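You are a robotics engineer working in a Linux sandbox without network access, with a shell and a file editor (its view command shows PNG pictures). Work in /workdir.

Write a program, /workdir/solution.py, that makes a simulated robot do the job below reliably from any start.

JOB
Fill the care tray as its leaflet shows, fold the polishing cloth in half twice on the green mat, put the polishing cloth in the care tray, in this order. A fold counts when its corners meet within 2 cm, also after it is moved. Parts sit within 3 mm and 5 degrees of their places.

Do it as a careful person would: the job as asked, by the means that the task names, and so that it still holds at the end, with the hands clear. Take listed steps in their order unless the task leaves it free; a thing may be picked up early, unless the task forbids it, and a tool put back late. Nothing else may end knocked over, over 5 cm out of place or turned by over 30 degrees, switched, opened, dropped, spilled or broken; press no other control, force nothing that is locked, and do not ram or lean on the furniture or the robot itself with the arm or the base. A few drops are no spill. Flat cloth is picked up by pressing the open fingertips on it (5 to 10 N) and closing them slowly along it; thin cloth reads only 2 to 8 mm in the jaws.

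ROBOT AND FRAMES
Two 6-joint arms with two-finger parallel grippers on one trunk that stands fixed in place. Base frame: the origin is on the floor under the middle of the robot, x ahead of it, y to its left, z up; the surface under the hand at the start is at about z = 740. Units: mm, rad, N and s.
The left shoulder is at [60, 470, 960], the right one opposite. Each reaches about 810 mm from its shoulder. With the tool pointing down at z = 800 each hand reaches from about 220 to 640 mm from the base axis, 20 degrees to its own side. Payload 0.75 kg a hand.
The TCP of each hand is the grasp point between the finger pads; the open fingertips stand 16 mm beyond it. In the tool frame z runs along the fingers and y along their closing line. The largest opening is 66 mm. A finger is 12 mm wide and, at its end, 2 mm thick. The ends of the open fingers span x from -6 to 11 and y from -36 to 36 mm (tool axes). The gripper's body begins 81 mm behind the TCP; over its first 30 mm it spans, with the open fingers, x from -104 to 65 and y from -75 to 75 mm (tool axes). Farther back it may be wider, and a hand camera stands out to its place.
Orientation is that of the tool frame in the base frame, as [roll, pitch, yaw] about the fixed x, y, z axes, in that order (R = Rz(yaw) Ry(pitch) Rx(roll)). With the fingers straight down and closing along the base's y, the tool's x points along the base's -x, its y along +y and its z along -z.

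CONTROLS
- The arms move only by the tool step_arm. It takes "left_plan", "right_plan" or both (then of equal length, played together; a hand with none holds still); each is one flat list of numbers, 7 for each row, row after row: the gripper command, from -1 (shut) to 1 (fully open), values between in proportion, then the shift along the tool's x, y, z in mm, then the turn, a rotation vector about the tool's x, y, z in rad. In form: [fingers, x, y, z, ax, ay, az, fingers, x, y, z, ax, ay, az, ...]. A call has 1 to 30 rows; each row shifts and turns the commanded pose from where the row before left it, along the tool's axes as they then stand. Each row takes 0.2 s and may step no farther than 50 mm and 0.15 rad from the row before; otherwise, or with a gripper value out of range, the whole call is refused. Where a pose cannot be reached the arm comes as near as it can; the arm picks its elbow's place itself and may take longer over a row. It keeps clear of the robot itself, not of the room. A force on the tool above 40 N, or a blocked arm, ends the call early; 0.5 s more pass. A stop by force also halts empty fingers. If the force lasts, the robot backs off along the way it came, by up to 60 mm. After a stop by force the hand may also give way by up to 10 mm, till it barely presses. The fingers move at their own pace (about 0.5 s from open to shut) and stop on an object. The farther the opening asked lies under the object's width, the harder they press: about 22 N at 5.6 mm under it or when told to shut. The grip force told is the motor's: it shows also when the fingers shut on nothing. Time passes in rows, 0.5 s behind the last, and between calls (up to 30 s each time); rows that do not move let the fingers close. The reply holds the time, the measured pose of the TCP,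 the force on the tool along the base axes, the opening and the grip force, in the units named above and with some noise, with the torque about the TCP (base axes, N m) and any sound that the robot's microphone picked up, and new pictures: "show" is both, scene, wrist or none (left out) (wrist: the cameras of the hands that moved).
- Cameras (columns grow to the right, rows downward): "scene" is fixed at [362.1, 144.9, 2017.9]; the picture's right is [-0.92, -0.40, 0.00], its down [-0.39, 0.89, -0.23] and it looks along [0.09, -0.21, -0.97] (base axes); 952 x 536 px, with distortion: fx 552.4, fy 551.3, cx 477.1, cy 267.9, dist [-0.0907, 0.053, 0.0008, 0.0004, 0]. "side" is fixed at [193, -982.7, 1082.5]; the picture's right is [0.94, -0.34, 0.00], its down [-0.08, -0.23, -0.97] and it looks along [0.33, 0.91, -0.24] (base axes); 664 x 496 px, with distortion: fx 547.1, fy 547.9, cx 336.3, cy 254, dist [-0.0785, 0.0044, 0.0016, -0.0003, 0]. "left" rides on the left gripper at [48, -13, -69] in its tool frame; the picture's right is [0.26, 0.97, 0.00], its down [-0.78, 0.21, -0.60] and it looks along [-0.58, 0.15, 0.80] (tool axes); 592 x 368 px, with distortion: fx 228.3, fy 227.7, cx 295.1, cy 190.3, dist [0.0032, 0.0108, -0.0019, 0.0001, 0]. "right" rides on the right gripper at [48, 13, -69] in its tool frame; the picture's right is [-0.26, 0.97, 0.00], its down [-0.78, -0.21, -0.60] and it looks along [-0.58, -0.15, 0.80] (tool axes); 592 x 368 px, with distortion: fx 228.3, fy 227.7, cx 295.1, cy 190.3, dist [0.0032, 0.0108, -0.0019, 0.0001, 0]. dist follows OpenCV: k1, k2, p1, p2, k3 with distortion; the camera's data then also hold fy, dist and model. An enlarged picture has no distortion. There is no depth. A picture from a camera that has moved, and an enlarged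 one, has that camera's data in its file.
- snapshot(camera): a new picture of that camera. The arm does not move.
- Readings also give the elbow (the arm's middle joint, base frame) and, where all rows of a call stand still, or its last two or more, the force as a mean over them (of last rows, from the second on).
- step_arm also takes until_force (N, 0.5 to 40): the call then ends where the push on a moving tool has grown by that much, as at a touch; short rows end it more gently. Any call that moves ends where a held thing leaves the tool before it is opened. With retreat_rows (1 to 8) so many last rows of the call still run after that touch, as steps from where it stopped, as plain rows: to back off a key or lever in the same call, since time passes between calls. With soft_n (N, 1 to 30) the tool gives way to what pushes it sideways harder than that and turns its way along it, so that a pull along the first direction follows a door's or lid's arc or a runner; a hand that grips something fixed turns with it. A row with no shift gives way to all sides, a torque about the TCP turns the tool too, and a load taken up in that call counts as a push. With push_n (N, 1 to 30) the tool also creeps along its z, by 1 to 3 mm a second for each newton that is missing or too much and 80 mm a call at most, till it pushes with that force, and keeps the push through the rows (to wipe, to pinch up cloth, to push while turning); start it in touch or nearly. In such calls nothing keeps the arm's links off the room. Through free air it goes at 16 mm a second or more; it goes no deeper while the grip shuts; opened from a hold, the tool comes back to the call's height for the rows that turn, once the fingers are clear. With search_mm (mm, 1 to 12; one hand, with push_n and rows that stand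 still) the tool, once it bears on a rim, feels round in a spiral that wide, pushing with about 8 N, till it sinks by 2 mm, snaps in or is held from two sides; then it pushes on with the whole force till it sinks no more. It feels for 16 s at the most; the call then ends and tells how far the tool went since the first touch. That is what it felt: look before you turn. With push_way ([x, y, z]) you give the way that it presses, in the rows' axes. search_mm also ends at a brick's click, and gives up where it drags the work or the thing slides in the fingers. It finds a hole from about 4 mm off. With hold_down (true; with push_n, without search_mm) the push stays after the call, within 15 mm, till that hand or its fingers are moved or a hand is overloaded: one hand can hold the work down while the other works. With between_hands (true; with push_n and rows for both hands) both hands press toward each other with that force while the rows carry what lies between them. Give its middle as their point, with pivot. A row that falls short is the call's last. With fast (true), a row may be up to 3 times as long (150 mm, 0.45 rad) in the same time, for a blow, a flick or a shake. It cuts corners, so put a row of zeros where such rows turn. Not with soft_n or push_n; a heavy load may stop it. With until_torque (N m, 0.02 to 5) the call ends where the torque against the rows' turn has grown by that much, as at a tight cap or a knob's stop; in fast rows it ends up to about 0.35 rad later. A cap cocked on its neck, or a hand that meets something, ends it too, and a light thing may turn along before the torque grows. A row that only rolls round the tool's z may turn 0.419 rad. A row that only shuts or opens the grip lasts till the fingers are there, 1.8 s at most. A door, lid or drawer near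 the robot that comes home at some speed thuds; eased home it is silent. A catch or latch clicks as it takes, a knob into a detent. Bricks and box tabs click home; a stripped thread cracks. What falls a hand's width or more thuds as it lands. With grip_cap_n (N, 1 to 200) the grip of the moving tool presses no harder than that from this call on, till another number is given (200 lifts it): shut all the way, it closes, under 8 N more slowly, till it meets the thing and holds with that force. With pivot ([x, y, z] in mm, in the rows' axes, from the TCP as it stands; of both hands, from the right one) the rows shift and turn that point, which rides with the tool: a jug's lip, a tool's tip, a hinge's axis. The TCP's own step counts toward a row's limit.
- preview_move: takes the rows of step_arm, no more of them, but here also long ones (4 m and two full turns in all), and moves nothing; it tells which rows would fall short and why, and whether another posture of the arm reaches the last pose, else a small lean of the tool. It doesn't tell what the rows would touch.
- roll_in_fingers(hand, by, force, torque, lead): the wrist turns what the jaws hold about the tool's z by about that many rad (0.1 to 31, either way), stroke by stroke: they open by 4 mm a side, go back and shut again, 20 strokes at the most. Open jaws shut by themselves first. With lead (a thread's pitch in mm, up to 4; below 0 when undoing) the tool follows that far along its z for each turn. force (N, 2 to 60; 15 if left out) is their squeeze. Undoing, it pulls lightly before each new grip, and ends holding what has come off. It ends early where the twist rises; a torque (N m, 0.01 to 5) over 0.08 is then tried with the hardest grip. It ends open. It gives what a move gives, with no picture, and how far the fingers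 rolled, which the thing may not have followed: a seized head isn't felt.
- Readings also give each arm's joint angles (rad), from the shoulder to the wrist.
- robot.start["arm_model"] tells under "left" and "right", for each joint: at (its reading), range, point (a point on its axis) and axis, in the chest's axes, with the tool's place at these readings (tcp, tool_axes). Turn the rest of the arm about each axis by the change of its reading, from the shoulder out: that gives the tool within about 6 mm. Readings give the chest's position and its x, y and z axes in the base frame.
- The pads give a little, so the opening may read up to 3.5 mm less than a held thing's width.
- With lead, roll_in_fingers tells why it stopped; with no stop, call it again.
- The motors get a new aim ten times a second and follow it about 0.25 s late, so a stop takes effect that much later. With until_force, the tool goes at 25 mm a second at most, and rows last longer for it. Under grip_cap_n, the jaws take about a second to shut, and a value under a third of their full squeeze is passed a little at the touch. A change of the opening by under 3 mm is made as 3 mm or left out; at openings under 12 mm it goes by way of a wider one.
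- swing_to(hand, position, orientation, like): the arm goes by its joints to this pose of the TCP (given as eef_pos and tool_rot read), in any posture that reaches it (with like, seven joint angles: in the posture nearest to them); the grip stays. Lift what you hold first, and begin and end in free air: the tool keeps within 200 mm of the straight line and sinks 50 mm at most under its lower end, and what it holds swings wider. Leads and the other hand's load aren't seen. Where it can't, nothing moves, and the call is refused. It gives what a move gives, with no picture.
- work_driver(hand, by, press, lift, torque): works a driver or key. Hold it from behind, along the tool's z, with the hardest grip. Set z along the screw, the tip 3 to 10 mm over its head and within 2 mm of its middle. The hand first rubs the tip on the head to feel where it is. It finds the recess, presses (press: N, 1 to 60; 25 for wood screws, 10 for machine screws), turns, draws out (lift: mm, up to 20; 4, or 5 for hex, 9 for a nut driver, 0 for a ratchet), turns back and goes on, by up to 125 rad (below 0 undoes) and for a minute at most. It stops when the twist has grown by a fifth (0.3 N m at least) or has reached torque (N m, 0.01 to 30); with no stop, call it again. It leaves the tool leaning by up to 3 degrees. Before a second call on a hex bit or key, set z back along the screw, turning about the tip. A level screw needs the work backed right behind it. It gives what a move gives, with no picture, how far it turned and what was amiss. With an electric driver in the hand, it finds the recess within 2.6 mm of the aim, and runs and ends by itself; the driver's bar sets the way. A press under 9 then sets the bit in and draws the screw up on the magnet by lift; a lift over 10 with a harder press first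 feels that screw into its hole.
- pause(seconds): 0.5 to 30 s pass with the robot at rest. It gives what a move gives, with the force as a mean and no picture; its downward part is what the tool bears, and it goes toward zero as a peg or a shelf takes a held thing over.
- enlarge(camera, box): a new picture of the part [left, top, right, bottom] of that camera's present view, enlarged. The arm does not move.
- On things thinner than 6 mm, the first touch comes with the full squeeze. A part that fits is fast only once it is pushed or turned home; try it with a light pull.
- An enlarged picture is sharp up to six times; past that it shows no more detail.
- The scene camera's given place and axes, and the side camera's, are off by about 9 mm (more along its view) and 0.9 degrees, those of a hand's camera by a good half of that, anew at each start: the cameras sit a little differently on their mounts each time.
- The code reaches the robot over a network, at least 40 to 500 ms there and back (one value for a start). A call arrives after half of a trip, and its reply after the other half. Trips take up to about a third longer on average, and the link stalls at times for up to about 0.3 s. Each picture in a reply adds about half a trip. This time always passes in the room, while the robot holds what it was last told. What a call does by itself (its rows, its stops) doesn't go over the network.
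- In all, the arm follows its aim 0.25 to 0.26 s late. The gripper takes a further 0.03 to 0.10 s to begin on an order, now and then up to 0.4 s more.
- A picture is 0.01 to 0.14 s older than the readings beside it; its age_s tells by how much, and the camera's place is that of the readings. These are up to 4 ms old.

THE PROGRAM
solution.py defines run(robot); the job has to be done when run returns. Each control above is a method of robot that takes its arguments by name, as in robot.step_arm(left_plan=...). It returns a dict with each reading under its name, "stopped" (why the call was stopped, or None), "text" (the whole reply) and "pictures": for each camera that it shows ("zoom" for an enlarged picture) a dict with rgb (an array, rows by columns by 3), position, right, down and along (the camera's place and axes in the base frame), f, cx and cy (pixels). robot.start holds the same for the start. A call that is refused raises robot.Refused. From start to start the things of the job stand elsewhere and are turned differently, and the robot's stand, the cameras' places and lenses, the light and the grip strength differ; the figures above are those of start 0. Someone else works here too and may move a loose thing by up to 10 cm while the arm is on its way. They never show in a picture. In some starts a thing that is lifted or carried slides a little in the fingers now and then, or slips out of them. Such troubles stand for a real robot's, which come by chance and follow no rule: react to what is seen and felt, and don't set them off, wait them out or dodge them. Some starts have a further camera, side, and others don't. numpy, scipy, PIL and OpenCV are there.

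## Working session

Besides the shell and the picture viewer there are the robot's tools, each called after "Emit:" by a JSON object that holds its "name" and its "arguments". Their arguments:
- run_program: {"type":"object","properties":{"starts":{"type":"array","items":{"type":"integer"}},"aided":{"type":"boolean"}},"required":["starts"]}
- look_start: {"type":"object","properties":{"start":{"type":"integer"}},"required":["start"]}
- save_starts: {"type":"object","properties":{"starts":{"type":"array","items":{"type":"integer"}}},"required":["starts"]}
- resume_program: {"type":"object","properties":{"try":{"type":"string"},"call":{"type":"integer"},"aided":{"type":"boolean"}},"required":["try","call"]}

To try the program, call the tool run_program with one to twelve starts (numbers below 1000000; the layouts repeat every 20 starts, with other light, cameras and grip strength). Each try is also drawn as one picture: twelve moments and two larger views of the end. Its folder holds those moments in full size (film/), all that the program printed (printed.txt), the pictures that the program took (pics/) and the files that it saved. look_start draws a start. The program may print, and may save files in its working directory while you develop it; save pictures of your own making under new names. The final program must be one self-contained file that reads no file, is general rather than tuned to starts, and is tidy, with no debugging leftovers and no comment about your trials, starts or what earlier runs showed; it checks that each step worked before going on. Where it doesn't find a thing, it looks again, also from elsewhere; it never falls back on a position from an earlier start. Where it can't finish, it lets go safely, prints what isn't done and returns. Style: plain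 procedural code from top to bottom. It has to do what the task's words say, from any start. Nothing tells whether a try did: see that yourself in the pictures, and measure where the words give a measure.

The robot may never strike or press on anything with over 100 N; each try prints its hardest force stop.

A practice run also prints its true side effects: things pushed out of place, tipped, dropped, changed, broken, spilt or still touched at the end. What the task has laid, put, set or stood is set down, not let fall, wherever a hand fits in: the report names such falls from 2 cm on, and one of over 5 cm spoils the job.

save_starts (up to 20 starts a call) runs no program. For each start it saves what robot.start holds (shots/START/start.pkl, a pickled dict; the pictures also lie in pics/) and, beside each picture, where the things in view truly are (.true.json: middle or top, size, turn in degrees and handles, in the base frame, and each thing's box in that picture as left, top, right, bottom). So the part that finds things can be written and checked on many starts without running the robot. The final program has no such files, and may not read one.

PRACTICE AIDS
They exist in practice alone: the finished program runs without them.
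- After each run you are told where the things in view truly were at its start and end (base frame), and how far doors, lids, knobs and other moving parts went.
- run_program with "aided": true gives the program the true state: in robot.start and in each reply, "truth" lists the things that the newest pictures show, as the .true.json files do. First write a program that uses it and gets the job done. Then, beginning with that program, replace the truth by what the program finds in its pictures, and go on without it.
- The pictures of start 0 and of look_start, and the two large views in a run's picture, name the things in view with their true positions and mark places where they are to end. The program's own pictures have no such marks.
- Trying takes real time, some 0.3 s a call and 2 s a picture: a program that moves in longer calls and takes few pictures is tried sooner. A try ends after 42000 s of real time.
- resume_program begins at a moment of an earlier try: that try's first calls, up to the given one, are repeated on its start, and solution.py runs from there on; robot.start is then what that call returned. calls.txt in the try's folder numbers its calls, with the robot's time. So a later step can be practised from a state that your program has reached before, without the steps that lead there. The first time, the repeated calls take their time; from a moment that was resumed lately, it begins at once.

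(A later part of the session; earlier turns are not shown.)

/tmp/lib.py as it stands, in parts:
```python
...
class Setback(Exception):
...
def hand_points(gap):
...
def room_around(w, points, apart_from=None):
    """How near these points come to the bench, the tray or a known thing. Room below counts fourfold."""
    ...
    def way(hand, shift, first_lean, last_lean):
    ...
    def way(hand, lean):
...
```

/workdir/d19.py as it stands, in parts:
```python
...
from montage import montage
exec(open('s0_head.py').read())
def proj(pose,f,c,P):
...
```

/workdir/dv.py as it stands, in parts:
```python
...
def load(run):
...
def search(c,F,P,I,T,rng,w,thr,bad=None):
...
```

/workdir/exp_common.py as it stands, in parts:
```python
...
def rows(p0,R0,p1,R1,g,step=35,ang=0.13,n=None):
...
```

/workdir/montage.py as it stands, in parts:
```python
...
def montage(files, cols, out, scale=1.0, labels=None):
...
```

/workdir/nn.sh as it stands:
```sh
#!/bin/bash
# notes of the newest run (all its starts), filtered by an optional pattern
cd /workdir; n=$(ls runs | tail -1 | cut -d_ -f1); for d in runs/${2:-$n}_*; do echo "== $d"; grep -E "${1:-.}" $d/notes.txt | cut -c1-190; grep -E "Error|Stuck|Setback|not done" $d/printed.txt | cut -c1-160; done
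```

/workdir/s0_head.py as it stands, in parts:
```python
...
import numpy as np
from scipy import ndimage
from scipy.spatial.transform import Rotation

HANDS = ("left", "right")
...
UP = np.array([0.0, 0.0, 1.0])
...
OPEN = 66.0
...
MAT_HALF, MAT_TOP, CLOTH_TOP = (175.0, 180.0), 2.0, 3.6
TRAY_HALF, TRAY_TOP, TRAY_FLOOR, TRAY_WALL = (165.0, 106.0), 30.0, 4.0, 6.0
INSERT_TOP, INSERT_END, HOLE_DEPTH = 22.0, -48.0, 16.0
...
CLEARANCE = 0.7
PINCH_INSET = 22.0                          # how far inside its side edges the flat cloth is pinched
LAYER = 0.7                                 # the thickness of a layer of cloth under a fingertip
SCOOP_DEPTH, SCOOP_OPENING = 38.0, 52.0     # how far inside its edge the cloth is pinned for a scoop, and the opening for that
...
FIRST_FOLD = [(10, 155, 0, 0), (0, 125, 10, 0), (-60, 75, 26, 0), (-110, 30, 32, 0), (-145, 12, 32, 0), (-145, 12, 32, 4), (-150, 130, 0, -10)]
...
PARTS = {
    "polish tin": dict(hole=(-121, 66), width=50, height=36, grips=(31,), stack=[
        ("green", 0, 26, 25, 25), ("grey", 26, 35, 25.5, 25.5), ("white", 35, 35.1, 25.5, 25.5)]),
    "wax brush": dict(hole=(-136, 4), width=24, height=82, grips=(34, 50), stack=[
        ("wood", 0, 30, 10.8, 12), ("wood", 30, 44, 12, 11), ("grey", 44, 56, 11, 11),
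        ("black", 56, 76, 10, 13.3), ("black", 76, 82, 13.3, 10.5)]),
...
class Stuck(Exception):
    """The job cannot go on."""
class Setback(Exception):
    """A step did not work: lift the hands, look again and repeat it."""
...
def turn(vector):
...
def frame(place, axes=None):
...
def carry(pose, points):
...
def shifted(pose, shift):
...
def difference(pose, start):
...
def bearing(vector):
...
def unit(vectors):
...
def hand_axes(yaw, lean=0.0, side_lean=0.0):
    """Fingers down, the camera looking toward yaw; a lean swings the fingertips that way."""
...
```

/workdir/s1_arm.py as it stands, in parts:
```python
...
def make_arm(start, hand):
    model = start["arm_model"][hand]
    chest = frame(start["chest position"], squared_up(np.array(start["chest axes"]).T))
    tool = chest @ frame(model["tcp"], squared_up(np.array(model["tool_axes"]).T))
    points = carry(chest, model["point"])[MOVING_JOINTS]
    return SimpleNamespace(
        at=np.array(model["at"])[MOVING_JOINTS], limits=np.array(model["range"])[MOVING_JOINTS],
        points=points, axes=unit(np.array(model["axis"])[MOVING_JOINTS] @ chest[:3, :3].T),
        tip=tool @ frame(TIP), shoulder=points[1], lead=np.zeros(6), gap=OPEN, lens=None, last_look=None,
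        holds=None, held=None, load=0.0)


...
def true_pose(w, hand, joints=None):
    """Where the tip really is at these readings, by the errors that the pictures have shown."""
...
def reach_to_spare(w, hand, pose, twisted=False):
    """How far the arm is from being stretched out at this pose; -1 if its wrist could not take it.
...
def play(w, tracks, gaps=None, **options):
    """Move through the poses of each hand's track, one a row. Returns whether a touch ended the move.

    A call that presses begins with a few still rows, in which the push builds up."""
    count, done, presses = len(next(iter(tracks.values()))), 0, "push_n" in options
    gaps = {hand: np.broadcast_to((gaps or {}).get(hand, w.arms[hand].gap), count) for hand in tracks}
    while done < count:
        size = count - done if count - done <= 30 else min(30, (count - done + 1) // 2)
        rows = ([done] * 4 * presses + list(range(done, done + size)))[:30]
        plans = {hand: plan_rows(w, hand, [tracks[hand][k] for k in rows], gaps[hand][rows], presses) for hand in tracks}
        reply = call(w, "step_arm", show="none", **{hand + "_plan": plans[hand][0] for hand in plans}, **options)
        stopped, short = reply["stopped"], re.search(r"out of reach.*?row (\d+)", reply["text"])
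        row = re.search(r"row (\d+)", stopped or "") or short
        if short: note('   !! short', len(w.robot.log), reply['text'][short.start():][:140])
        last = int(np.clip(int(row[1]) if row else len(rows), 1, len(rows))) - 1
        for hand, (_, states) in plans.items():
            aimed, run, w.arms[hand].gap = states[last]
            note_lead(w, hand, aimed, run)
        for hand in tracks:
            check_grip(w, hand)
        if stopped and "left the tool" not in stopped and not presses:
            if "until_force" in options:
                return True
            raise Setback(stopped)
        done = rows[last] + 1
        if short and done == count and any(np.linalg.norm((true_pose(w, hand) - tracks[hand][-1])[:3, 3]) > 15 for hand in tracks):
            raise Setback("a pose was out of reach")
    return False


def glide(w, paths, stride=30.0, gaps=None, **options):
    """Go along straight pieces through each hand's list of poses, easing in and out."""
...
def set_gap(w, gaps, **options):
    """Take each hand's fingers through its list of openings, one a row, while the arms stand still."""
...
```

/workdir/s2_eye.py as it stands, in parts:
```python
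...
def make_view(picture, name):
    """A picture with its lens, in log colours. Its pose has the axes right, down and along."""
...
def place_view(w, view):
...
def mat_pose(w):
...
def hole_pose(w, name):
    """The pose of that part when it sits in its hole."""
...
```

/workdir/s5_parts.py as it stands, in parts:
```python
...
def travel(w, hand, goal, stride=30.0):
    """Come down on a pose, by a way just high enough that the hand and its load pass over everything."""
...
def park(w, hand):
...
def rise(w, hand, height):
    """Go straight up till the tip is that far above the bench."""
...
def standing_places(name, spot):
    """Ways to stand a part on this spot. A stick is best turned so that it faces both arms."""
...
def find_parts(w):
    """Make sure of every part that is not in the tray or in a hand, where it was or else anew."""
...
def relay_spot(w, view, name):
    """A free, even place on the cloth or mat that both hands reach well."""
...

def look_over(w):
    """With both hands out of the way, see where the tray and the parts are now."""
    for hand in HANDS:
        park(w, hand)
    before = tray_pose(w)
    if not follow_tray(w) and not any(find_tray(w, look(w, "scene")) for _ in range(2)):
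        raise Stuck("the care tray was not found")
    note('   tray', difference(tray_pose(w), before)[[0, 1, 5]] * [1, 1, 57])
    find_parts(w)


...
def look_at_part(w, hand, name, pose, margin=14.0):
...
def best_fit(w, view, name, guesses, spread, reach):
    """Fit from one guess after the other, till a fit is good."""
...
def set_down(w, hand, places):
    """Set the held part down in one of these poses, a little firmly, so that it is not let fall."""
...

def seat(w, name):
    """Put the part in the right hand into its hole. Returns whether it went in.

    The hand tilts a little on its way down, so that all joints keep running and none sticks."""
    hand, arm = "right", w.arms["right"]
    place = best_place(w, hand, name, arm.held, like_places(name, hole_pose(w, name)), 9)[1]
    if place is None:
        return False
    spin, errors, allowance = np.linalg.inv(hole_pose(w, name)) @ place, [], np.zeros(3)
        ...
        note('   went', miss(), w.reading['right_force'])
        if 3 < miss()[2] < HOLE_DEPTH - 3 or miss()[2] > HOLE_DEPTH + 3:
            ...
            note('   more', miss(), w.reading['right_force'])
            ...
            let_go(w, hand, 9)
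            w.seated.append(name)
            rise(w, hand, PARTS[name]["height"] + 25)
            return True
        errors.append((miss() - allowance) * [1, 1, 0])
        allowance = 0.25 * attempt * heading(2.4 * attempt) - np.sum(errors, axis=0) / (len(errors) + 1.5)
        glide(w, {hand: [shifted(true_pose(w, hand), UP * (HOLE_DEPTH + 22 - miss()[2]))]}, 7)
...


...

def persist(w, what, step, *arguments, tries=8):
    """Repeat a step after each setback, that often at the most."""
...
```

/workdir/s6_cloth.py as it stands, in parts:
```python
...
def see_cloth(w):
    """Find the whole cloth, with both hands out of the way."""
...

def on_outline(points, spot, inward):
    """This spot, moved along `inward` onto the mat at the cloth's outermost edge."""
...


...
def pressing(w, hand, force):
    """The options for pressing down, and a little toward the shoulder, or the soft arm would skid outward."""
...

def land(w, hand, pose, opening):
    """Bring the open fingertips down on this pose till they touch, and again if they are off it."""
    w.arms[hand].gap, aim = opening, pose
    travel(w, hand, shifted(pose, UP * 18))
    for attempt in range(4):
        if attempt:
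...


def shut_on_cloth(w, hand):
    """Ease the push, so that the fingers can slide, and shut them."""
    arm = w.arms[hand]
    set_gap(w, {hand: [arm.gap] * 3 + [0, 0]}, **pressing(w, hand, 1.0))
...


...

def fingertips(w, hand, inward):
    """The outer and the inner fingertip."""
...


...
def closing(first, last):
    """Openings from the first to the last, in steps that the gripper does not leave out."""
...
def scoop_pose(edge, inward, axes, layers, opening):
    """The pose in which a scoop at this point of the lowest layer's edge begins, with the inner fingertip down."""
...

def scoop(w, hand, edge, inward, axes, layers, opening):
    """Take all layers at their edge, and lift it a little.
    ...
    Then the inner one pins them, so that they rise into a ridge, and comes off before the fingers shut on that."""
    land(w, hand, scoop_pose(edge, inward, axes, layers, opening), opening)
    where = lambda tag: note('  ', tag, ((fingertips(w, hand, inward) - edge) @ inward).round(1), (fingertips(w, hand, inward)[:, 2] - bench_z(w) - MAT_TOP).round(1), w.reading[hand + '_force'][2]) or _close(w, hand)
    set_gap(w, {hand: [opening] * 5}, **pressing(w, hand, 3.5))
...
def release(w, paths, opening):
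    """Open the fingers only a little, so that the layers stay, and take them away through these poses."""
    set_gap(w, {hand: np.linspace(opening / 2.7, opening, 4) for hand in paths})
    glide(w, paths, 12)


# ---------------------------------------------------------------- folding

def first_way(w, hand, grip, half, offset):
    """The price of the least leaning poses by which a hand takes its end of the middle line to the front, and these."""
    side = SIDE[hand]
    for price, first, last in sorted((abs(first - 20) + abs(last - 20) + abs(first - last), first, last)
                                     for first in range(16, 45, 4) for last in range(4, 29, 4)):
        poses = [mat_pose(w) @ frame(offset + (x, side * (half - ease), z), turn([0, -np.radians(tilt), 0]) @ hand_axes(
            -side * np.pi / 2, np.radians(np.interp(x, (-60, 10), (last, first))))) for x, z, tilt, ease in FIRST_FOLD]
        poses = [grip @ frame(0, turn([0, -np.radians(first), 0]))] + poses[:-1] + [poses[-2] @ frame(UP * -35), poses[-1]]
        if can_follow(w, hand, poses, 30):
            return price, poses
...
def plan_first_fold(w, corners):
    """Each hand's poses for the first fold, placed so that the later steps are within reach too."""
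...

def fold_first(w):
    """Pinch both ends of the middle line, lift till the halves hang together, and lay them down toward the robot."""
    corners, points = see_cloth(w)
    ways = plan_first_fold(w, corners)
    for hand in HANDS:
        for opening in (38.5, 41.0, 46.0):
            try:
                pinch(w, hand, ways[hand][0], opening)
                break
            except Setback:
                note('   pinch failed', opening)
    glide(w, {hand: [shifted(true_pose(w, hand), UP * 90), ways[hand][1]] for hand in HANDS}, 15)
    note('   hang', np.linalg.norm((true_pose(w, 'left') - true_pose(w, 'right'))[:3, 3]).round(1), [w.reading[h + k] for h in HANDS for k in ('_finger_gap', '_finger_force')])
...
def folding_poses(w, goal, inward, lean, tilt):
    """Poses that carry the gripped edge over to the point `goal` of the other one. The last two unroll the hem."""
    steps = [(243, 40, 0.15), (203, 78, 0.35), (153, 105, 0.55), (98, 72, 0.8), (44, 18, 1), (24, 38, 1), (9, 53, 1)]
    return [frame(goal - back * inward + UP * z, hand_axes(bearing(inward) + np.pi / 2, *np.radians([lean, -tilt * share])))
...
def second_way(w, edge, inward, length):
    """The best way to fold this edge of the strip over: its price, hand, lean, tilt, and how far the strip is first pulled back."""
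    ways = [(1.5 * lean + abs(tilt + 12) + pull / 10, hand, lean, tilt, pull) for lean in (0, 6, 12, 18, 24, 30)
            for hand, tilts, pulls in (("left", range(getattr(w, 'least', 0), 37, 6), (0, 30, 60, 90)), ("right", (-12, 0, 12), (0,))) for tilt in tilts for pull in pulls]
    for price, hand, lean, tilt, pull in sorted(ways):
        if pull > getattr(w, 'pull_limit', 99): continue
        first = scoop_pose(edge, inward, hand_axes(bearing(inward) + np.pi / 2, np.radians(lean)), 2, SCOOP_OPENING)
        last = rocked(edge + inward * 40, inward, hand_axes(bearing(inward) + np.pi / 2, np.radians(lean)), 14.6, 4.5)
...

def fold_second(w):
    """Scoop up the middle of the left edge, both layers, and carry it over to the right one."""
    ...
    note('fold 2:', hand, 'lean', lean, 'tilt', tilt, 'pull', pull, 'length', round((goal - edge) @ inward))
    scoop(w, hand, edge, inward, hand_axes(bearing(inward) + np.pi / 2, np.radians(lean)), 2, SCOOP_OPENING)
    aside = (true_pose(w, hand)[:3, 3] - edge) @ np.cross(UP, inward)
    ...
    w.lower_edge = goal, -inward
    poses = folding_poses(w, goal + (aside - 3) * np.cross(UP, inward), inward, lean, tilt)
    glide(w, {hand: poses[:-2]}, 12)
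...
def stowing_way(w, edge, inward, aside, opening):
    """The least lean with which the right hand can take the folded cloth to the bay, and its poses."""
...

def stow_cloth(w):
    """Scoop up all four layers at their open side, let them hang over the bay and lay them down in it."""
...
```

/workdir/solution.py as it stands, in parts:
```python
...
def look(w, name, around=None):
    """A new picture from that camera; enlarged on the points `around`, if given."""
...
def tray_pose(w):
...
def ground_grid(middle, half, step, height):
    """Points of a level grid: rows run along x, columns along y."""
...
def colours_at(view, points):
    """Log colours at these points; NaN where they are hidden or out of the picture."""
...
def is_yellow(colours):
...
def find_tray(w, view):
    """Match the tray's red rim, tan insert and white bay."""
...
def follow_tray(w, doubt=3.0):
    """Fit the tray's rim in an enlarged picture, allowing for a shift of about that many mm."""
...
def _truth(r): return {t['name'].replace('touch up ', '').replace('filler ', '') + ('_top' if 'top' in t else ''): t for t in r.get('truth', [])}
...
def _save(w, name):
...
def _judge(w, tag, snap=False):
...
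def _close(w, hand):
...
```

```bash
cd /workdir && for r in 079 080; do ./nn.sh 'FOLD|at |BAY|lifted' $r; done; python3 - <<'EOF'
import pickle,cv2
from montage import montage
ims=[]
for s in ('079_start126','080_start136'):
    L=pickle.load(open(f'runs/{s}/log.pkl','rb'))
    Z=[r for n,kw,r in L if n=='enlarge' and kw['camera']=='scene']
    for k in (1,2,3,-1):
        im=cv2.imdecode(list(Z[k]['pictures'].values())[0]['png'],1); im=im[:,200:760].copy(); im=cv2.resize(im,None,fx=.55,fy=.55,interpolation=cv2.INTER_AREA); ims.append(im)
montage(ims,4,'v/a.png')
EOF
```

```text
== runs/079_start126
FOLD2 worst 23 from FR: NR [2, -1, -2] NL [-15, -2, 13] FL [-7, -9, 3] top 762.0
  at [ 1.2 -2.2 -1.1]
  at [-0.8  0.1 -0.5]
FOLD2 brushed 13 0 worst 20 from FR: NR [2, -1, -2] NL [-14, -3, 10] FL [-7, -9, 3] top 761.0
  at [ 0.2 -1.6 -1.3]
  at [ 0.1  0.2 -1.1]
FOLD2 brushed 9 0 worst 26 from FR: NR [2, -1, -2] NL [-13, -21, 6] FL [-6, -24, 0] top 760.0
  at [-5.  -0.9 -3.6]
  at [-0.2 -2.2 -0.3]
FOLD2 brushed 9 40 worst 30 from FR: NR [2, 1, -2] NL [-13, -24, 5] FL [-7, -26, 0] top 759.0
FOLD2 worst 30 from FR: NR [2, 1, -2] NL [-13, -24, 5] FL [-7, -26, 0] top 759.0
   lifted 11.5 24
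BAY worst 32 from FR: NR [2, 3, -1] NL [-10, -21, 2] FL [-11, -26, 0] top 766.0
== runs/080_start136
FOLD2 worst 21 from FR: NR [-1, -3, -2] NL [-6, 9, 15] FL [-10, -5, 2] top 762.0
  at [ 1.2 -0.3 -1.4]
  at [-0.5 -0.2  0.3]
FOLD2 brushed 13 0 worst 20 from FR: NR [-1, -3, -2] NL [-6, 8, 14] FL [-10, -5, 2] top 761.0
  at [-3.8 -1.4 -0.3]
  at [-0.4 -0.2  1.6]
FOLD2 brushed 9 0 worst 19 from FR: NR [-1, -3, -2] NL [-6, 8, 13] FL [-10, -5, 2] top 759.0
  at [0.6 2.9 2.5]
  at [-0.4  0.3 -0.2]
FOLD2 brushed 9 40 worst 16 from FR: NR [-1, -3, -2] NL [-6, 5, 11] FL [-10, -5, 2] top 758.0
FOLD2 worst 16 from FR: NR [-1, -3, -2] NL [-6, 5, 11] FL [-10, -5, 2] top 758.0
   lifted 6.8 20
BAY worst 18 from FR: NR [-2, 0, -1] NL [-1, 9, 14] FL [-6, 1, 6] top 770.0
```

View /workdir/v/a.png

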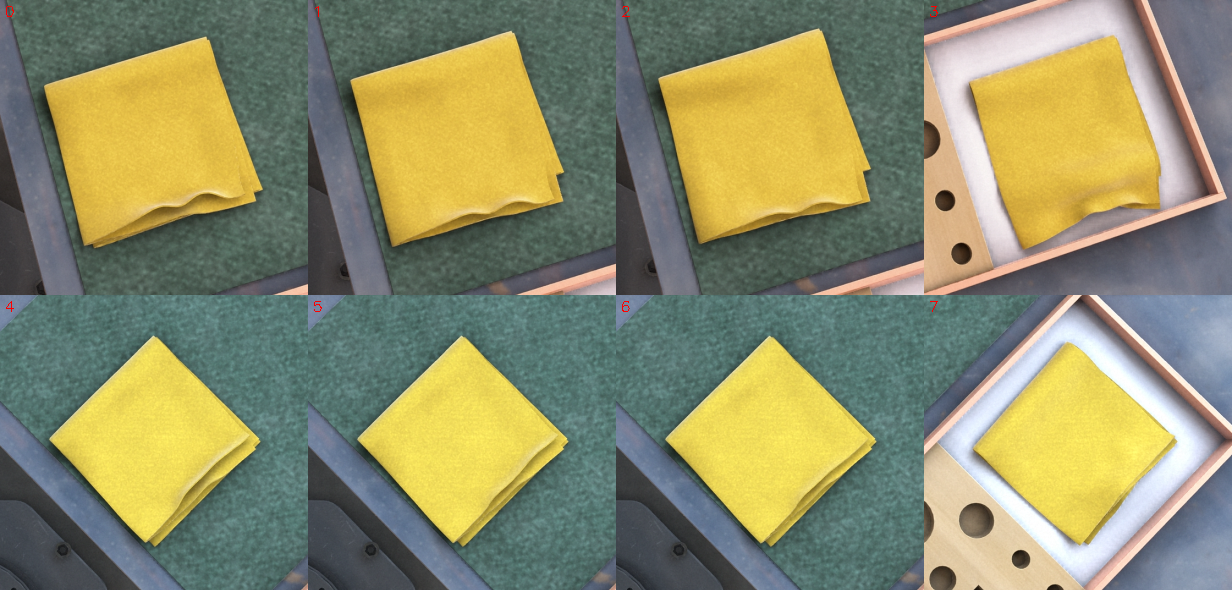

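```bash
cd /workdir
cat > d27.py <<'EOF'
import pickle,glob,sys,numpy as np,cv2
from montage import montage
np.set_printoptions(precision=2,suppress=True,linewidth=200)
exec(''.join(open(f).read() for f in sorted(glob.glob('s[0-8]_*.py'))))
note=lambda *a:None
def unpack(r):
    r=dict(r); r['pictures']={c:dict(p,rgb=cv2.imdecode(p['png'],1)[:,:,::-1]) for c,p in r['pictures'].items()}; return r
ims=[]
for d in sys.argv[1:]:
    L=pickle.load(open(f'runs/{d}/log.pkl','rb')); w=SimpleNamespace(**pickle.load(open(f'runs/{d}/ckpt_parts.pkl','rb'))); vars(w).setdefault('misses',[])
    Z=[r for n,kw,r in L[:w.calls0+1] if n=='enlarge' and kw['camera']=='scene']
    for k in (-1,-3):
        view=make_view(unpack(Z[k])['pictures']['zoom'],'scene'); place_view(w,view); print(d,k,end=' ')
        for name in PARTS:
            s,p=search(w,view,name,[hole_pose(w,name)],3)
            print(name.split()[0][0]+name.split()[1][:3],round(s,2),None if p is None else round(np.linalg.norm((p-hole_pose(w,name))[:3,3]),1),end=' | ')
        print()
        if k==-1: ims.append(cv2.resize(view.rgb[:,:,::-1],None,fx=.6,fy=.6,interpolation=cv2.INTER_AREA))
montage(ims,2,'v/b.png')
EOF
ls runs/031_start*/ckpt_parts.pkl runs/03[12]_start*/log.pkl; python3 d27.py 031_start7 031_start25 032_start13
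```

```text
runs/031_start21/ckpt_parts.pkl
runs/031_start23/ckpt_parts.pkl
runs/031_start25/ckpt_parts.pkl
runs/031_start25/log.pkl
runs/031_start7/ckpt_parts.pkl
runs/031_start7/log.pkl
runs/031_start8/log.pkl
runs/032_start13/log.pkl
031_start7 -1 ptin 0.72 2.4 | wbru 0.47 2.0 | obot 0.51 2.3 | bpen 0.75 3.2 | wpen 0.84 2.2 | bsti 0.3 11.6 | wsti 0.66 1.2 | 
031_start7 -3 ptin 0.73 2.4 | wbru 0.48 2.2 | obot 0.51 2.3 | bpen 0.73 3.4 | wpen 0.81 2.6 | bsti 0.27 10.5 | wsti 0.0 22.5 | 
031_start25 -1 ptin 0.76 0.8 | wbru 0.55 2.0 | obot 0.62 1.8 | bpen 0.64 2.5 | wpen 0.81 1.6 | bsti 0.18 6.9 | wsti 0.75 1.1 | 
031_start25 -3 ptin 0.76 0.8 | wbru 0.51 2.0 | obot 0.62 1.9 | bpen 0.61 2.5 | wpen 0.72 1.5 | bsti 0.17 7.7 | wsti 0.0 14.5 | 
032_start13 -1 ptin 0.75 1.3 | wbru 0.57 3.2 | obot 0.76 2.3 | bpen 0.58 2.2 | wpen 0.76 2.0 | bsti 0.28 9.5 | wsti 0.75 2.3 | 
032_start13 -3 ptin 0.74 1.3 | wbru 0.56 3.2 | obot 0.76 2.3 | bpen 0.59 2.2 | wpen 0.73 1.9 | bsti 0.25 11.5 | wsti 0.0 18.7 | 
```

```bash
cd /workdir && for r in 072 073 074 075 076; do for d in runs/${r}_*; do [ -f $d/notes.txt ] && { echo -n "${d#runs/} "; awk '/FOLD1/{print $3,$4; exit} /shut|weak|failed/{printf "%s %s/%s  ", $1,$2,$3} /HANG/{printf "%s%s%s%s ", $4,$5,$6,$7}' $d/notes.txt; } ; done; done | awk 'NF>1' | cut -c1-110 | sed 's/shut //g' | paste - - | column -t -s$'\t'
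```

```text
bash: column: command not found
```

```bash
cd /workdir && for r in 072 073 074 075 076; do for d in runs/${r}_*; do [ -f $d/notes.txt ] && { echo -n "${d#runs/} "; awk '/FOLD1/{print "->",$3,$4; exit} /shut|weak|failed/{printf "%s %s ", $1,$2} /HANG/{printf "%s%s%s%s ", $4,$5,$6,$7}' $d/notes.txt; echo; } ; done; done | awk 'NF>1' | cut -c1-110 | sed 's/shut //g; s/_start/:/' | paste - - -
```

```text
072:0 2.4 weak 2.7 2.2 [135,133,135,133] -> 2 1	072:1 2.0 2.0 [133,131,134,132] -> 2 3	072:10 weak 2.8 2.3 2.1 [133,131,134,133] -> 3 2
072:13 2.4 2.1 [134,132,133,132] -> 2 3	072:15 weak 2.8 2.5 2.0 [132,132,135,133] -> 3 2	072:16 weak 2.7 2.4 2.0 [133,129,133,132] -> 2 2
072:17 1.9 1.9 [133,131,134,133] -> 2 2	072:18 2.3 2.0 [133,130,134,133] -> 4 4	072:2 2.3 weak 2.5 2.1 [133,132,135,134] -> 2 3
072:5 2.1 2.1 [134,131,135,132] -> 2 2	072:8 weak 2.5 2.2 2.2 [133,131,132,130] -> 2 3	072:9 2.0 2.0 [133,130,133,132] -> 2 2
073:10 2.3 weak 2.5 2.1 [133,133,134,133] weak 6.7 4.6 3.0 4.1 3.0 -> 7 10	073:11 2.4 2.1 [116,132,134,132] weak 6.3 4.7 4.1 4.2 3.0 -> 30 12	073:12 7.9 2.2 
073:16 2.4 2.0 [133,130,134,133] weak 4.1 3.4 3.4 3.7 3.1 -> 10 10	073:17 2.4 1.9 [132,129,134,132] weak 7.0 5.0 3.4 8.4 2.9 -> 6 13	073:2 2.3 2.1 [134,132,135,133] weak 6.5 4.6 3.4 3.8 8.4 -> 7 17
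073:3 2.1 2.3 [133,133,135,133] 4.8 3.7 2.5 3.0 -> 7 28	073:4 2.0 2.0 [132,129,134,133] 	073:5 2.4 2.1 [133,131,134,133] weak 5.8 3.4 5.8 3.1 weak 4.3 3.1 -> 13 15
073:6 2.0 2.0 [131,130,134,133] 6.6 3.0 weak 4.8 3.2 2.6 -> 5 5	073:7 2.0 2.0 [133,132,135,134] weak 6.4 4.8 3.4 2.5 2.5 -> 9 19	073:9 2.3 2.0 [133,132,135,133] 3.9 2.7 weak 5.1 6.2 3.9 -> 9 5
074:105 weak 2.6 2.2 1.9 [128,121,134,132] -> 23 4	075:100 2.1 2.1 [136,134,134,133] -> 4 2	075:101 2.1 weak 2.4 2.1 [134,132,133,131] -> 2 3
075:102 2.3 2.1 [134,131,135,133] -> 3 4	075:103 weak 2.9 2.3 weak 2.7 2.2 [133,132,135,134] -> 2 2	075:106 2.1 2.1 [132,131,134,133] -> 2 5
075:107 2.1 1.8 [134,131,135,133] -> 3 2	075:108 1.9 2.1 [133,131,131,130] -> 2 2	075:109 2.2 1.9 [134,130,134,132] -> 2 4
075:110 2.3 2.2 [133,131,134,133] -> 2 2	075:111 1.9 2.2 [134,131,134,133] -> 2 2	075:113 1.9 1.9 [133,132,134,131] -> 2 3
075:115 2.3 weak 2.9 2.0 [133,131,135,133] -> 2 3	076:120 1.9 1.9 [135,133,135,133] -> 4 2	076:121 2.4 2.0 [134,131,135,134] -> 2 2
076:122 2.5 2.2 [133,131,133,132] -> 1 2	076:123 2.1 2.1 [133,130,135,133] -> 2 4	076:125 2.3 2.1 [117,133,134,132] -> 23 5
076:126 weak 2.8 2.5 weak 2.8 2.2 [131,130,134,132] -> 5 5	076:127 2.2 1.9 [133,131,134,132] -> 2 2	076:129 1.9 1.9 [134,132,133,131] -> 2 2
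076:130 1.9 1.9 [133,131,133,131] -> 2 2	076:133 2.3 2.1 [134,131,135,133] -> 3 2	076:136 2.2 2.2 [133,130,134,132] -> 2 2
```

```bash
cd /workdir && cp s6_cloth.py old_s6_078.txt && cp s5_parts.py old_s5_078.txt && python3 - <<'EOF'
import re
def sub(f, old, new, count=1):
    s=open(f).read(); assert s.count(old)>=1, (f, old); open(f,'w').write(s.replace(old,new) if count==0 else s.replace(old,new,count))
sub('s0_head.py','PINCH_INSET = 22.0 ','CLOTH_SIZE = 288.0\nPINCH_INSET = 14.0 ')
sub('s0_head.py','from scipy import ndimage\n','from scipy import ndimage\nfrom scipy.spatial import cKDTree\n')
sub('s1_arm.py','holds=None, held=None, load=0.0)','holds=None, held=None, load=0.0, trail=[])')
sub('s1_arm.py','''            aimed, run, w.arms[hand].gap = states[last]
''','''            aimed, run, w.arms[hand].gap = states[last]
            w.arms[hand].trail += tracks[hand][done:rows[last] + 1]
''')
f='s6_cloth.py'
sub(f,'''def on_outline(points''','''def cloth_shape(w, corners, points):
    """How far the work on the cloth has come, going by its outline."""
    share = len(points) * 0.7 ** 2 / CLOTH_SIZE ** 2
    width, depth = (np.linalg.norm(corners[[0, 2]] - corners[others], axis=1).mean() / CLOTH_SIZE for others in ([1, 3], [3, 1]))
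    in_tray = carry(np.linalg.inv(tray_pose(w)), points)
    if share > 0.8:
        return "flat"
    if 0.4 < share < 0.6 and width > 0.88 and depth < 0.62:
        return "folded once"
    if 0.18 < share < 0.34 and max(width, depth) < 0.65:
        inside = (np.abs(in_tray[:, :2]) < np.add(TRAY_HALF, 3)).all(1) & (in_tray[:, 0] > INSERT_END - 10)
        return "in the tray" if inside.mean() > 0.97 else "folded twice"
    return "rumpled"


def check_unmoved(w, points):
    """Make sure that no cloth shows outside the place where it was seen."""
    grid = ground_grid((points.min(0) + points.max(0)) / 2, np.ptp(points, axis=0)[:2] / 2 + 50, 2, points[0, 2])
    yellow = grid[ndimage.binary_opening(is_yellow(colours_at(look(w, "scene", grid[::10, ::10].reshape(-1, 3)), grid)), np.ones((3, 3)))]
    outside = (cKDTree(points[::7]).query(yellow)[0] > 7).sum() * 2 ** 2
    note('   outside', outside)
    if outside > 600:
        raise Setback("the cloth has been moved")


def on_outline(points''')
sub(f,'''def land(w, hand, pose, opening):
    """Bring the open fingertips down on this pose till they touch, and again if they are off it."""
    w.arms[hand].gap, aim = opening, pose
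    travel(w, hand, shifted(pose, UP * 18))
    for attempt''','''def hover(w, hand, pose, opening):
    w.arms[hand].gap = opening
    travel(w, hand, shifted(pose, UP * 18))


def land(w, hand, pose):
    """Bring the hovering fingertips down on this pose till they touch, and again if they are off it."""
    aim = pose
    for attempt''')
s=open(f).read()
a=s.index('def shut_on_cloth'); b=s.index('def fingertips')
s=s[:a]+'''def shut_on_cloth(w, hand, thickest):
    """Ease the push, so that the fingers can slide, and shut them. Returns whether they hold cloth as they should."""
    arm = w.arms[hand]
    set_gap(w, {hand: [arm.gap] * 3 + [0, 0]}, **pressing(w, hand, 1.0))
    if w.reading[hand + "_finger_force"] < 15:
        note('   weak', w.reading[hand + "_finger_gap"], w.reading[hand + "_finger_force"])
        set_gap(w, {hand: [w.reading[hand + "_finger_gap"] + 4.5, 0, 0]})
    note('   shut', w.reading[hand + "_finger_gap"], round(w.reading[hand + '_finger_force']))
    if not 1.2 < w.reading[hand + "_finger_gap"] < thickest:
        set_gap(w, {hand: [30, 30]})
        return False
    arm.load, arm.trail = w.reading[hand + "_finger_gap"], [true_pose(w, hand)]
    return True


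def pinch(w, hand, pose):
    """Press the open fingertips on flat cloth and close them slowly along it."""
    for opening in PINCH_OPENINGS:
        hover(w, hand, pose, opening)
        land(w, hand, pose)
        gaps = closing(opening, 14)
        play(w, {hand: [true_pose(w, hand)] * len(gaps)}, {hand: gaps}, **pressing(w, hand, 9.0))
        if shut_on_cloth(w, hand, 5.5):
            return
    raise Setback(f"the {hand} hand did not get the cloth")


'''+s[b:]
open(f,'w').write(s)
sub('s0_head.py','LAYER = 0.7 ','PINCH_OPENINGS = (38.5, 41.0, 46.0)\nLAYER = 0.7 ')
sub(f,'def scoop(w, hand, edge, inward, axes, layers, opening):','def scoop(w, hand, points, edge, inward, axes, layers, opening):')
sub(f,'''    land(w, hand, scoop_pose(edge, inward, axes, layers, opening), opening)
''','''    hover(w, hand, scoop_pose(edge, inward, axes, layers, opening), opening)
    check_unmoved(w, points)
    land(w, hand, scoop_pose(edge, inward, axes, layers, opening))
''')
sub(f,'''    shut_on_cloth(w, hand)
    _close(w, hand)
''','''    if not shut_on_cloth(w, hand, 14):
        raise Setback(f"the {hand} hand did not get the cloth")
    _close(w, hand)
''')
sub(f,'''    glide(w, paths, 12)

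''','''    glide(w, paths, 12)


def put_cloth_back(w):
    """Each hand that still holds the cloth goes back the way that it came, and lets go."""
    holders = [hand for hand in HANDS if w.arms[hand].load and not w.arms[hand].holds]
    if holders:
        count = min(len(w.arms[hand].trail) for hand in holders)
        try:
            glide(w, {hand: w.arms[hand].trail[:0:-1][:count - 1] + [shifted(w.arms[hand].trail[0], UP * 5)] for hand in holders}, 12)
        finally:
            release(w, {hand: [true_pose(w, hand) @ frame(UP * -40)] for hand in holders}, 26)

''')
sub(f,'''def fold_first(w):''','def fold_first(w, corners, points):')
sub(f,'''    corners, points = see_cloth(w)
    ways = plan_first_fold(w, corners)
    for hand in HANDS:
        for opening in (38.5, 41.0, 46.0):
            try:
                pinch(w, hand, ways[hand][0], opening)
                break
            except Setback:
                note('   pinch failed', opening)
''','''    ways = plan_first_fold(w, corners)
    for hand in HANDS:
        hover(w, hand, ways[hand][0], PINCH_OPENINGS[0])
    check_unmoved(w, points)
    for hand in HANDS:
        pinch(w, hand, ways[hand][0])
''')
sub(f,'''def hover(w, hand, pose, opening):
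    w.arms[hand].gap = opening
    travel(w, hand, shifted(pose, UP * 18))
''','''def hover(w, hand, pose, opening):
    w.arms[hand].gap, above = opening, shifted(pose, UP * 18)
    if np.linalg.norm(difference(above, true_pose(w, hand))[:3]) > 8:
        travel(w, hand, above)
''')
sub(f,'''def fold_second(w):''','def fold_second(w, corners, points):')
sub(f,'''    corners, points = see_cloth(w)
    _judge(w, 'FOLD1')
''','')
sub(f,"scoop(w, hand, edge, inward, hand_axes(bearing(inward) + np.pi / 2","scoop(w, hand, points, edge, inward, hand_axes(bearing(inward) + np.pi / 2")
sub(f,"(aside - 3)","aside")
sub(f,"(98, 72, 0.8), (44, 18, 1)","(98, 72, 0.8), (45, 18, 1)")
sub(f,"range(getattr(w, 'least', 0), 37, 6)","range(0, 37, 6)")
sub(f,"        if pull > getattr(w, 'pull_limit', 99): continue\n","")
s=open(f).read()
a=s.index('def stow_cloth')
s=s[:a]+'''def stow_cloth(w, corners, points):
    """Scoop up all four layers at their open side, let them hang over the bay and lay them down in it."""
    hand, (edge, inward) = "right", w.lower_edge
    overhang = (edge - on_outline(points, edge, inward)) @ inward if np.linalg.norm(edge + 75 * inward - corners.mean(0)) < 25 else np.inf
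    if not -4 < overhang < 30:
        inward = unit(corners[[0, 3]].mean(0) - corners[[1, 2]].mean(0))
        edge, overhang = on_outline(points, corners[[1, 2]].mean(0), inward), 0.0
    opening, aside = min(OPEN, SCOOP_OPENING + max(0, overhang - 3)), (edge - corners.mean(0)) @ np.cross(inward, UP)
    see_tray(w)
    lean, poses = stowing_way(w, edge, inward, aside, opening)
    if poses is None:
        raise Stuck("the folded cloth is out of reach")
    note('carry: lean', np.degrees(lean).round(), 'overhang', round(overhang, 1))
    planned = tray_pose(w)
    scoop(w, hand, points, edge, inward, hand_axes(bearing(inward) - np.pi / 2, lean), 4, opening)
    glide(w, {hand: poses[1:4]}, 15)
    if not follow_tray(w):
        note('   tray not followed', find_tray(w, look(w, "scene")))
    note('   tray', difference(tray_pose(w), planned)[[0, 1, 5]] * [1, 1, 57])
    poses = [tray_pose(w) @ np.linalg.inv(planned) @ pose for pose in poses]
    glide(w, {hand: poses[4:5]}, 15)
    note('   over', w.reading[hand + '_finger_gap'])
    glide(w, {hand: poses[5:]}, 10)
    release(w, {hand: [true_pose(w, hand) @ frame(UP * -60)]}, 32)


def change_cloth(w, work, before, after):
    """Do this work on the cloth, if it has the shape for it, and see what has come of it."""
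    corners, points = see_cloth(w)
    if cloth_shape(w, corners, points) == before:
        try:
            work(w, corners, points)
        finally:
            put_cloth_back(w)
        corners, points = see_cloth(w)
    shape = cloth_shape(w, corners, points)
    _judge(w, {'folded once': 'FOLD1', 'folded twice': 'FOLD2', 'in the tray': 'BAY'}[after])
    if shape == before:
        raise Setback(f"the cloth is still {before}")
    if shape != after:
        raise Stuck(f"the cloth is {shape} instead of {after}")
'''
open(f,'w').write(s)
f='s5_parts.py'
sub(f,'''def look_over(w):
    """With both hands out of the way, see where the tray and the parts are now."""
    for hand in HANDS:
        park(w, hand)
    before''','''def see_tray(w):
    """See where the tray is now, with both hands out of the way."""
    for hand in HANDS:
        park(w, hand)
    before''')
sub(f,'''[[0, 1, 5]] * [1, 1, 57])
    find_parts(w)
''','''[[0, 1, 5]] * [1, 1, 57])
''')
sub(f,'''    look_over(w)
    spot,''','''    see_tray(w)
    find_parts(w)
    spot,''')
sub(f,'''            w.seated.append(name)
            rise(w, hand, PARTS[name]["height"] + 25)
            return True
''','''            w.seated.append(name)
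            rise(w, hand, PARTS[name]["height"] + 25)
            check_seat(w, name)
            return True
''')
sub(f,'''def seat(w, name):''','''def check_seat(w, name):
    """Make sure that the part has stayed down in its hole."""
    place = hole_pose(w, name)
    guesses = [shifted(place, UP * height) for height in (0, 8, HOLE_DEPTH)]
    pose, edges = best_fit(w, look_at_part(w, "right", name, place), name, guesses, np.diag([1.0, 1.0, 4.0, 0.03, 0.03, 0.05]), 4)
    note('   SEAT', name, difference(pose, place)[:3], np.degrees(np.arccos(pose[2, 2])).round(1), round(edges, 2))


def seat(w, name):''')
s=open(f).read(); a=s.index('def persist'); open(f,'w').write(s[:a])
open('s7_run.py','w').write('''# ---------------------------------------------------------------- the job

def persist(w, step, *arguments, tries=8):
    """Repeat a step after each setback, that often at the most."""
    for attempt in range(tries):
        try:
            for hand in HANDS if attempt else ():
                rise(w, hand, 130)
            return step(w, *arguments)
        except Setback as setback:
            print(f"Trying again: {setback}.")
            note('SETBACK', setback, len(w.robot.log))
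    raise Stuck(f"a step failed {tries} times")


def clear_hands(w):
    """Set down what a hand still holds, and take both hands away."""
    for hand in HANDS:
        name = w.arms[hand].holds
        if name:
            set_down(w, hand, standing_places(name, relay_spot(w, look(w, "scene"), name)))
        park(w, hand)


def run(robot):
    w = begin(robot)
    steps = [("finding the mat and the tray", survey)]
    steps += [(f"putting the {name} in the tray", bring_to_tray, name) for name in PARTS]
    steps += [("folding the cloth once", change_cloth, fold_first, "flat", "folded once"),
              ("folding it a second time", change_cloth, fold_second, "folded once", "folded twice"),
              ("putting it in the tray", change_cloth, stow_cloth, "folded twice", "in the tray")]
    for index, (_, *step) in enumerate(steps):
        try:
            persist(w, *step)
        except (Stuck, robot.Refused) as trouble:
            print(f"Stopped: {trouble}. Not done: {', '.join(step[0] for step in steps[index:])}.")
            try:
                persist(w, clear_hands, tries=3)
            except (Stuck, robot.Refused) as trouble:
                print(f"The hands could not be taken away: {trouble}.")
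            return
    print("The parts and the folded cloth are in the tray.")
''')
open('r1.py','w').write('''
_begin, _persist = begin, persist
def begin(robot):
    w = _begin(robot); m = _truth(robot.start).get('green mat_top'); w.true_mat = m['top'] if m else None; w.step_no = 0
    return w
def persist(w, step, *arguments, **kw):
    _persist(w, step, *arguments, **kw); w.step_no += 1; _save(w, f'step{w.step_no}')
''')
EOF
./build.sh r1.py && python3 -m py_compile solution.py && grep -n "look_over" s*.py; cat build.sh
```

```text
#!/bin/bash
cd /workdir; cat s[0-8]_*.py "$@" devhook.py > solution.py; python3 -m py_compile solution.py
```

Emit:
{"name": "run_program", "arguments": {"starts": [140,145], "aided": true}}

```text
start 140: the program ran to its end; ended at 600 s after 256 calls; force stops 0; side effects: none; picture: runs/081_start140/film.png
truly, at the start (base frame, mm): polish tin middle [408.0, 77.0, 759.0], turned 51.0 degrees; oil bottle middle [417.0, 250.0, 784.0], turned 156.0 degrees; wax brush middle [477.0, 109.0, 781.0], turned 90.0 degrees; beech touch up pen middle [550.0, 120.0, 792.0], turned -90.0 degrees; white touch up pen middle [550.0, 200.0, 792.0], turned -90.0 degrees; beech filler stick middle [453.0, 163.0, 770.0], turned -42.0 degrees; white filler stick middle [630.0, 123.0, 770.0], turned 21.0 degrees; polishing cloth middle [532.0, -113.0, 744.0], its own corners [[380.0, 14.0, 743.0], [397.0, -263.0, 743.0], [683.0, -231.0, 743.0], [668.0, 24.0, 743.0]], 94% lying open; green mat top [520.0, -115.0, 742.0], turned -90.0 degrees; care tray top [576.0, -420.0, 744.0], turned -90.0 degrees; care tray middle [520.0, -420.0, 755.0], turned -90.0 degrees; small drawer box middle [620.0, 480.0, 762.0], turned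 -90.0 degrees
truly, at the end (base frame, mm): polish tin middle [397.0, -355.0, 764.0], turned 21.0 degrees; oil bottle middle [446.0, -401.0, 790.0], turned 97.0 degrees; wax brush middle [382.0, -416.0, 787.0], turned 37.0 degrees; beech touch up pen middle [449.0, -456.0, 794.0], turned -120.0 degrees; white touch up pen middle [449.0, -500.0, 794.0], turned -137.0 degrees; beech filler stick middle [395.0, -456.0, 776.0], turned -90.0 degrees; white filler stick middle [395.0, -500.0, 776.0], turned -90.0 degrees; polishing cloth middle [532.0, -113.0, 744.0], its own corners [[383.0, 23.0, 743.0], [397.0, -263.0, 743.0], [683.0, -231.0, 743.0], [668.0, 24.0, 743.0]], 94% lying open; green mat top [520.0, -115.0, 742.0], turned -90.0 degrees; care tray top [576.0, -420.0, 744.0], turned -90.0 degrees; riser side middle [415.0, -730.0, 780.0], turned 90.0 degrees; riser divider middle [485.0, -730.0, 780.0], turned 90.0 degrees; care tray middle [520.0, -420.0, 755.0], turned -90.0 degrees; riser side middle [555.0, -730.0, 780.0], turned 90.0 degrees
Stopped: the cloth is out of reach. Not done: folding the cloth once, folding it a second time, putting it in the tray.
cpu 24.1

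start 145: the program ran to its end; ended at 637 s after 322 calls; force stops 0; side effects: none; picture: runs/081_start145/film.png
truly, at the start (base frame, mm): polish tin middle [612.0, 318.0, 758.0], turned -7.0 degrees; oil bottle middle [294.0, 393.0, 784.0], turned -30.0 degrees; wax brush middle [376.0, 254.0, 781.0], turned -67.0 degrees; beech touch up pen middle [450.0, 220.0, 792.0], turned -90.0 degrees; white touch up pen middle [450.0, 300.0, 792.0], turned -90.0 degrees; beech filler stick middle [528.0, 281.0, 770.0], turned -44.0 degrees; white filler stick middle [427.0, 367.0, 770.0], turned -178.0 degrees; polishing cloth middle [425.0, -5.0, 744.0], its own corners [[283.0, 133.0, 743.0], [280.0, -144.0, 743.0], [566.0, -134.0, 743.0], [571.0, 121.0, 743.0]], 93% lying open; green mat top [420.0, -15.0, 742.0], turned -90.0 degrees; care tray top [476.0, -320.0, 744.0], turned -90.0 degrees; care tray middle [420.0, -320.0, 755.0], turned -90.0 degrees
truly, at the end (base frame, mm): polish tin middle [297.0, -255.0, 764.0], turned -54.0 degrees; oil bottle middle [345.0, -300.0, 790.0], turned -71.0 degrees; wax brush middle [282.0, -317.0, 787.0], turned -155.0 degrees; beech touch up pen middle [349.0, -356.0, 794.0], turned -131.0 degrees; white touch up pen middle [350.0, -401.0, 794.0], turned -116.0 degrees; beech filler stick middle [294.0, -357.0, 776.0], turned -90.0 degrees; white filler stick middle [294.0, -401.0, 776.0], turned 90.0 degrees; polishing cloth middle [470.0, -321.0, 748.0], its own corners [[539.0, -389.0, 752.0], [532.0, -384.0, 745.0], [533.0, -387.0, 747.0], [539.0, -393.0, 749.0]], 27% lying open; green mat top [420.0, -15.0, 742.0], turned -90.0 degrees; care tray top [475.0, -320.0, 744.0], turned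 -90.0 degrees; riser side middle [315.0, -630.0, 780.0], turned 90.0 degrees; riser divider middle [385.0, -630.0, 780.0], turned 90.0 degrees; riser side middle [455.0, -630.0, 780.0], turned 90.0 degrees; small drawer box middle [520.0, 580.0, 762.0], turned -90.0 degrees; care tray middle [419.0, -320.0, 755.0], turned -90.0 degrees; riser back middle [615.0, -710.0, 780.0], turned -90.0 degrees
The parts and the folded cloth are in the tray.
cpu 23.7
```

```bash
cd /workdir && ./nn.sh 'SEAT|SETBACK|!!|plan|cloth|HANG|FOLD|BAY|fold 2|outside|lifted|land' | cut -c1-130
```

```text
== runs/081_start140
   SEAT polish tin [-1.53 -0.73 -2.41] 1.0 0.93
   SEAT wax brush [-1.16  0.53 -0.1 ] 1.0 0.81
   SEAT oil bottle [ 0.09 -0.65  0.35] 0.4 0.72
   SEAT beech pen [-0.39 -0.04 -0.76] 0.4 0.91
   SEAT white pen [-0.3   0.04  0.07] 0.2 0.62
   SEAT beech stick [-0.24 -1.14  4.77] 1.6 0.75
   SEAT white stick [0.42 0.44 0.15] 0.5 0.66
   cloth [[-137, 136], [-122, -149], [162, -116], [147, 139]] area 778
   plan [  0 -10   0] 48.0 [inf, 32]
== runs/081_start145
   SEAT polish tin [-1.54 -0.98 -0.98] 1.0 0.96
   SEAT wax brush [-0.73  0.53  0.55] 0.3 0.74
   SEAT oil bottle [-0.01  0.    0.52] 0.8 0.65
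   SEAT beech pen [ 0.02  0.22 -1.53] 0.3 0.95
   SEAT white pen [-0.1  -0.1   2.97] 0.9 0.62
   SEAT beech stick [-1.09  0.42 -1.12] 1.2 0.83
   SEAT white stick [-0.64  0.18 -2.02] 0.6 0.73
   cloth [[-136, 148], [-141, -129], [145, -121], [152, 135]] area 775
   plan [44.77 10.    0.  ] 39.0 [8, 8]
   plan [44.77 20.    0.  ] 33.0 [8, 8]
   plan [44.77  0.    0.  ] 39.0 [8, 16]
   plan [ 44.77 -10.     0.  ] 36.0 [8, 16]
   outside 0
   land left [-1.6  2.7]
   land left [ 1.6 -1.3]
   land right [1.5 0.3]
   !! 270 stopped in row 1 (right hand): the held thing left the tool; the commanded pose is now the measured one
   HANG near, far [133, 132, 133, 133]
   cloth [[-114, 163], [-111, -125], [30, -123], [29, 167]] area 421
FOLD1 gaps 2 2 [-1, 0, -2] [0, 0, -2] top 751.0
   cloth [[-114, 163], [-111, -125], [30, -123], [29, 167]] area 421
fold 2: left lean 0 tilt 24 pull 30 length 289
   outside 0
   land left [-1.2 -0.6]
   lifted 5.8 21
   cloth [[-118, 32], [-114, -113], [26, -109], [26, 30]] area 206
FOLD1 gaps 6 2 [-2, -1, -6] [1, -1, -2] top 760.0
   cloth [[-118, 31], [-115, -111], [26, -108], [27, 34]] area 209
FOLD2 worst 16 from FR: NR [0, 0, -2] NL [-4, 6, 12] FL [-3, 0, 5] top 761.0
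   cloth [[-118, 31], [-115, -111], [26, -108], [27, 34]] area 209
   outside 0
   land right [-0.6  0.3]
   !! 310 stopped in row 16 (right hand): the held thing left the tool; the commanded pose is now the measured one
   lifted 3.7 21
   cloth [[-24, -240], [-21, -379], [117, -378], [119, -235]] area 206
BAY worst 12 from FR: NR [-1, 3, -2] NL [6, -2, 5] FL [6, -6, 2] top 761.0
```

```bash
cd /workdir && cat > d28.py <<'EOF'
import pickle,glob,sys,numpy as np,cv2
np.set_printoptions(precision=1,suppress=True,linewidth=200)
exec(''.join(open(f).read() for f in sorted(glob.glob('s[0-8]_*.py'))))
note=print
w=SimpleNamespace(**pickle.load(open('runs/081_start140/ckpt_step8.pkl','rb')))
corners=carry(mat_pose(w),np.c_[[[-137, 136], [-122, -149], [162, -116], [147, 139]],[3.6]*4])
print({k:v[:3,3] for k,v in w.parts.items()}['stand'], w.state[:4])
middles = {"left": corners[[0, 3]].mean(0), "right": corners[[1, 2]].mean(0)}
across=unit(middles["left"] - middles["right"])
points=hand_points(30); body=points[points[:,2]<-20]
for inset in (14,22):
  for hand,side in (('left',1),):
    grip=frame(middles[hand] - side * inset * across, hand_axes(bearing(-side * across)))
    for first in range(16,45,4):
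        p=grip@frame(0,turn([0,-np.radians(first),0])); print(inset,first,round(reach_to_spare(w,hand,p)),round(room_around(w,carry(p,body)),1))
for shift in (10,0,-10,-20):
    offset=np.array([0,shift,0]); leftward=mat_pose(w)[:3,1]
    middle = carry(mat_pose(w), offset + (FIRST_FOLD[-2][0] + 56, 0, MAT_TOP))
    print(shift, second_way(w, middle + leftward * 144, -leftward, 288), stowing_way(w, middle - leftward * 144, leftward, 0, SCOOP_OPENING)[0])
EOF
python3 d28.py
```

```text
[548.9 154.6 739.6] [ 516.9 -118.1  740.2   -0. ]
14 16 -1 37.1
14 20 2 31.1
14 24 12 24.8
14 28 21 18.4
14 32 29 11.7
14 36 36 4.9
14 40 43 -2.0
14 44 49 -8.9
22 16 -1 37.1
22 20 -1 31.1
22 24 6 24.8
22 28 15 18.4
22 32 24 11.7
22 36 31 4.9
22 40 38 -2.0
22 44 44 -4.5
10 (inf, None, 0, 0, 0) 0.0
0 (inf, None, 0, 0, 0) 0.0
-10 (48.0, 'right', 24, 0, 0) 0.0
-20 (27.0, 'right', 18, -12, 0) 0.0
```

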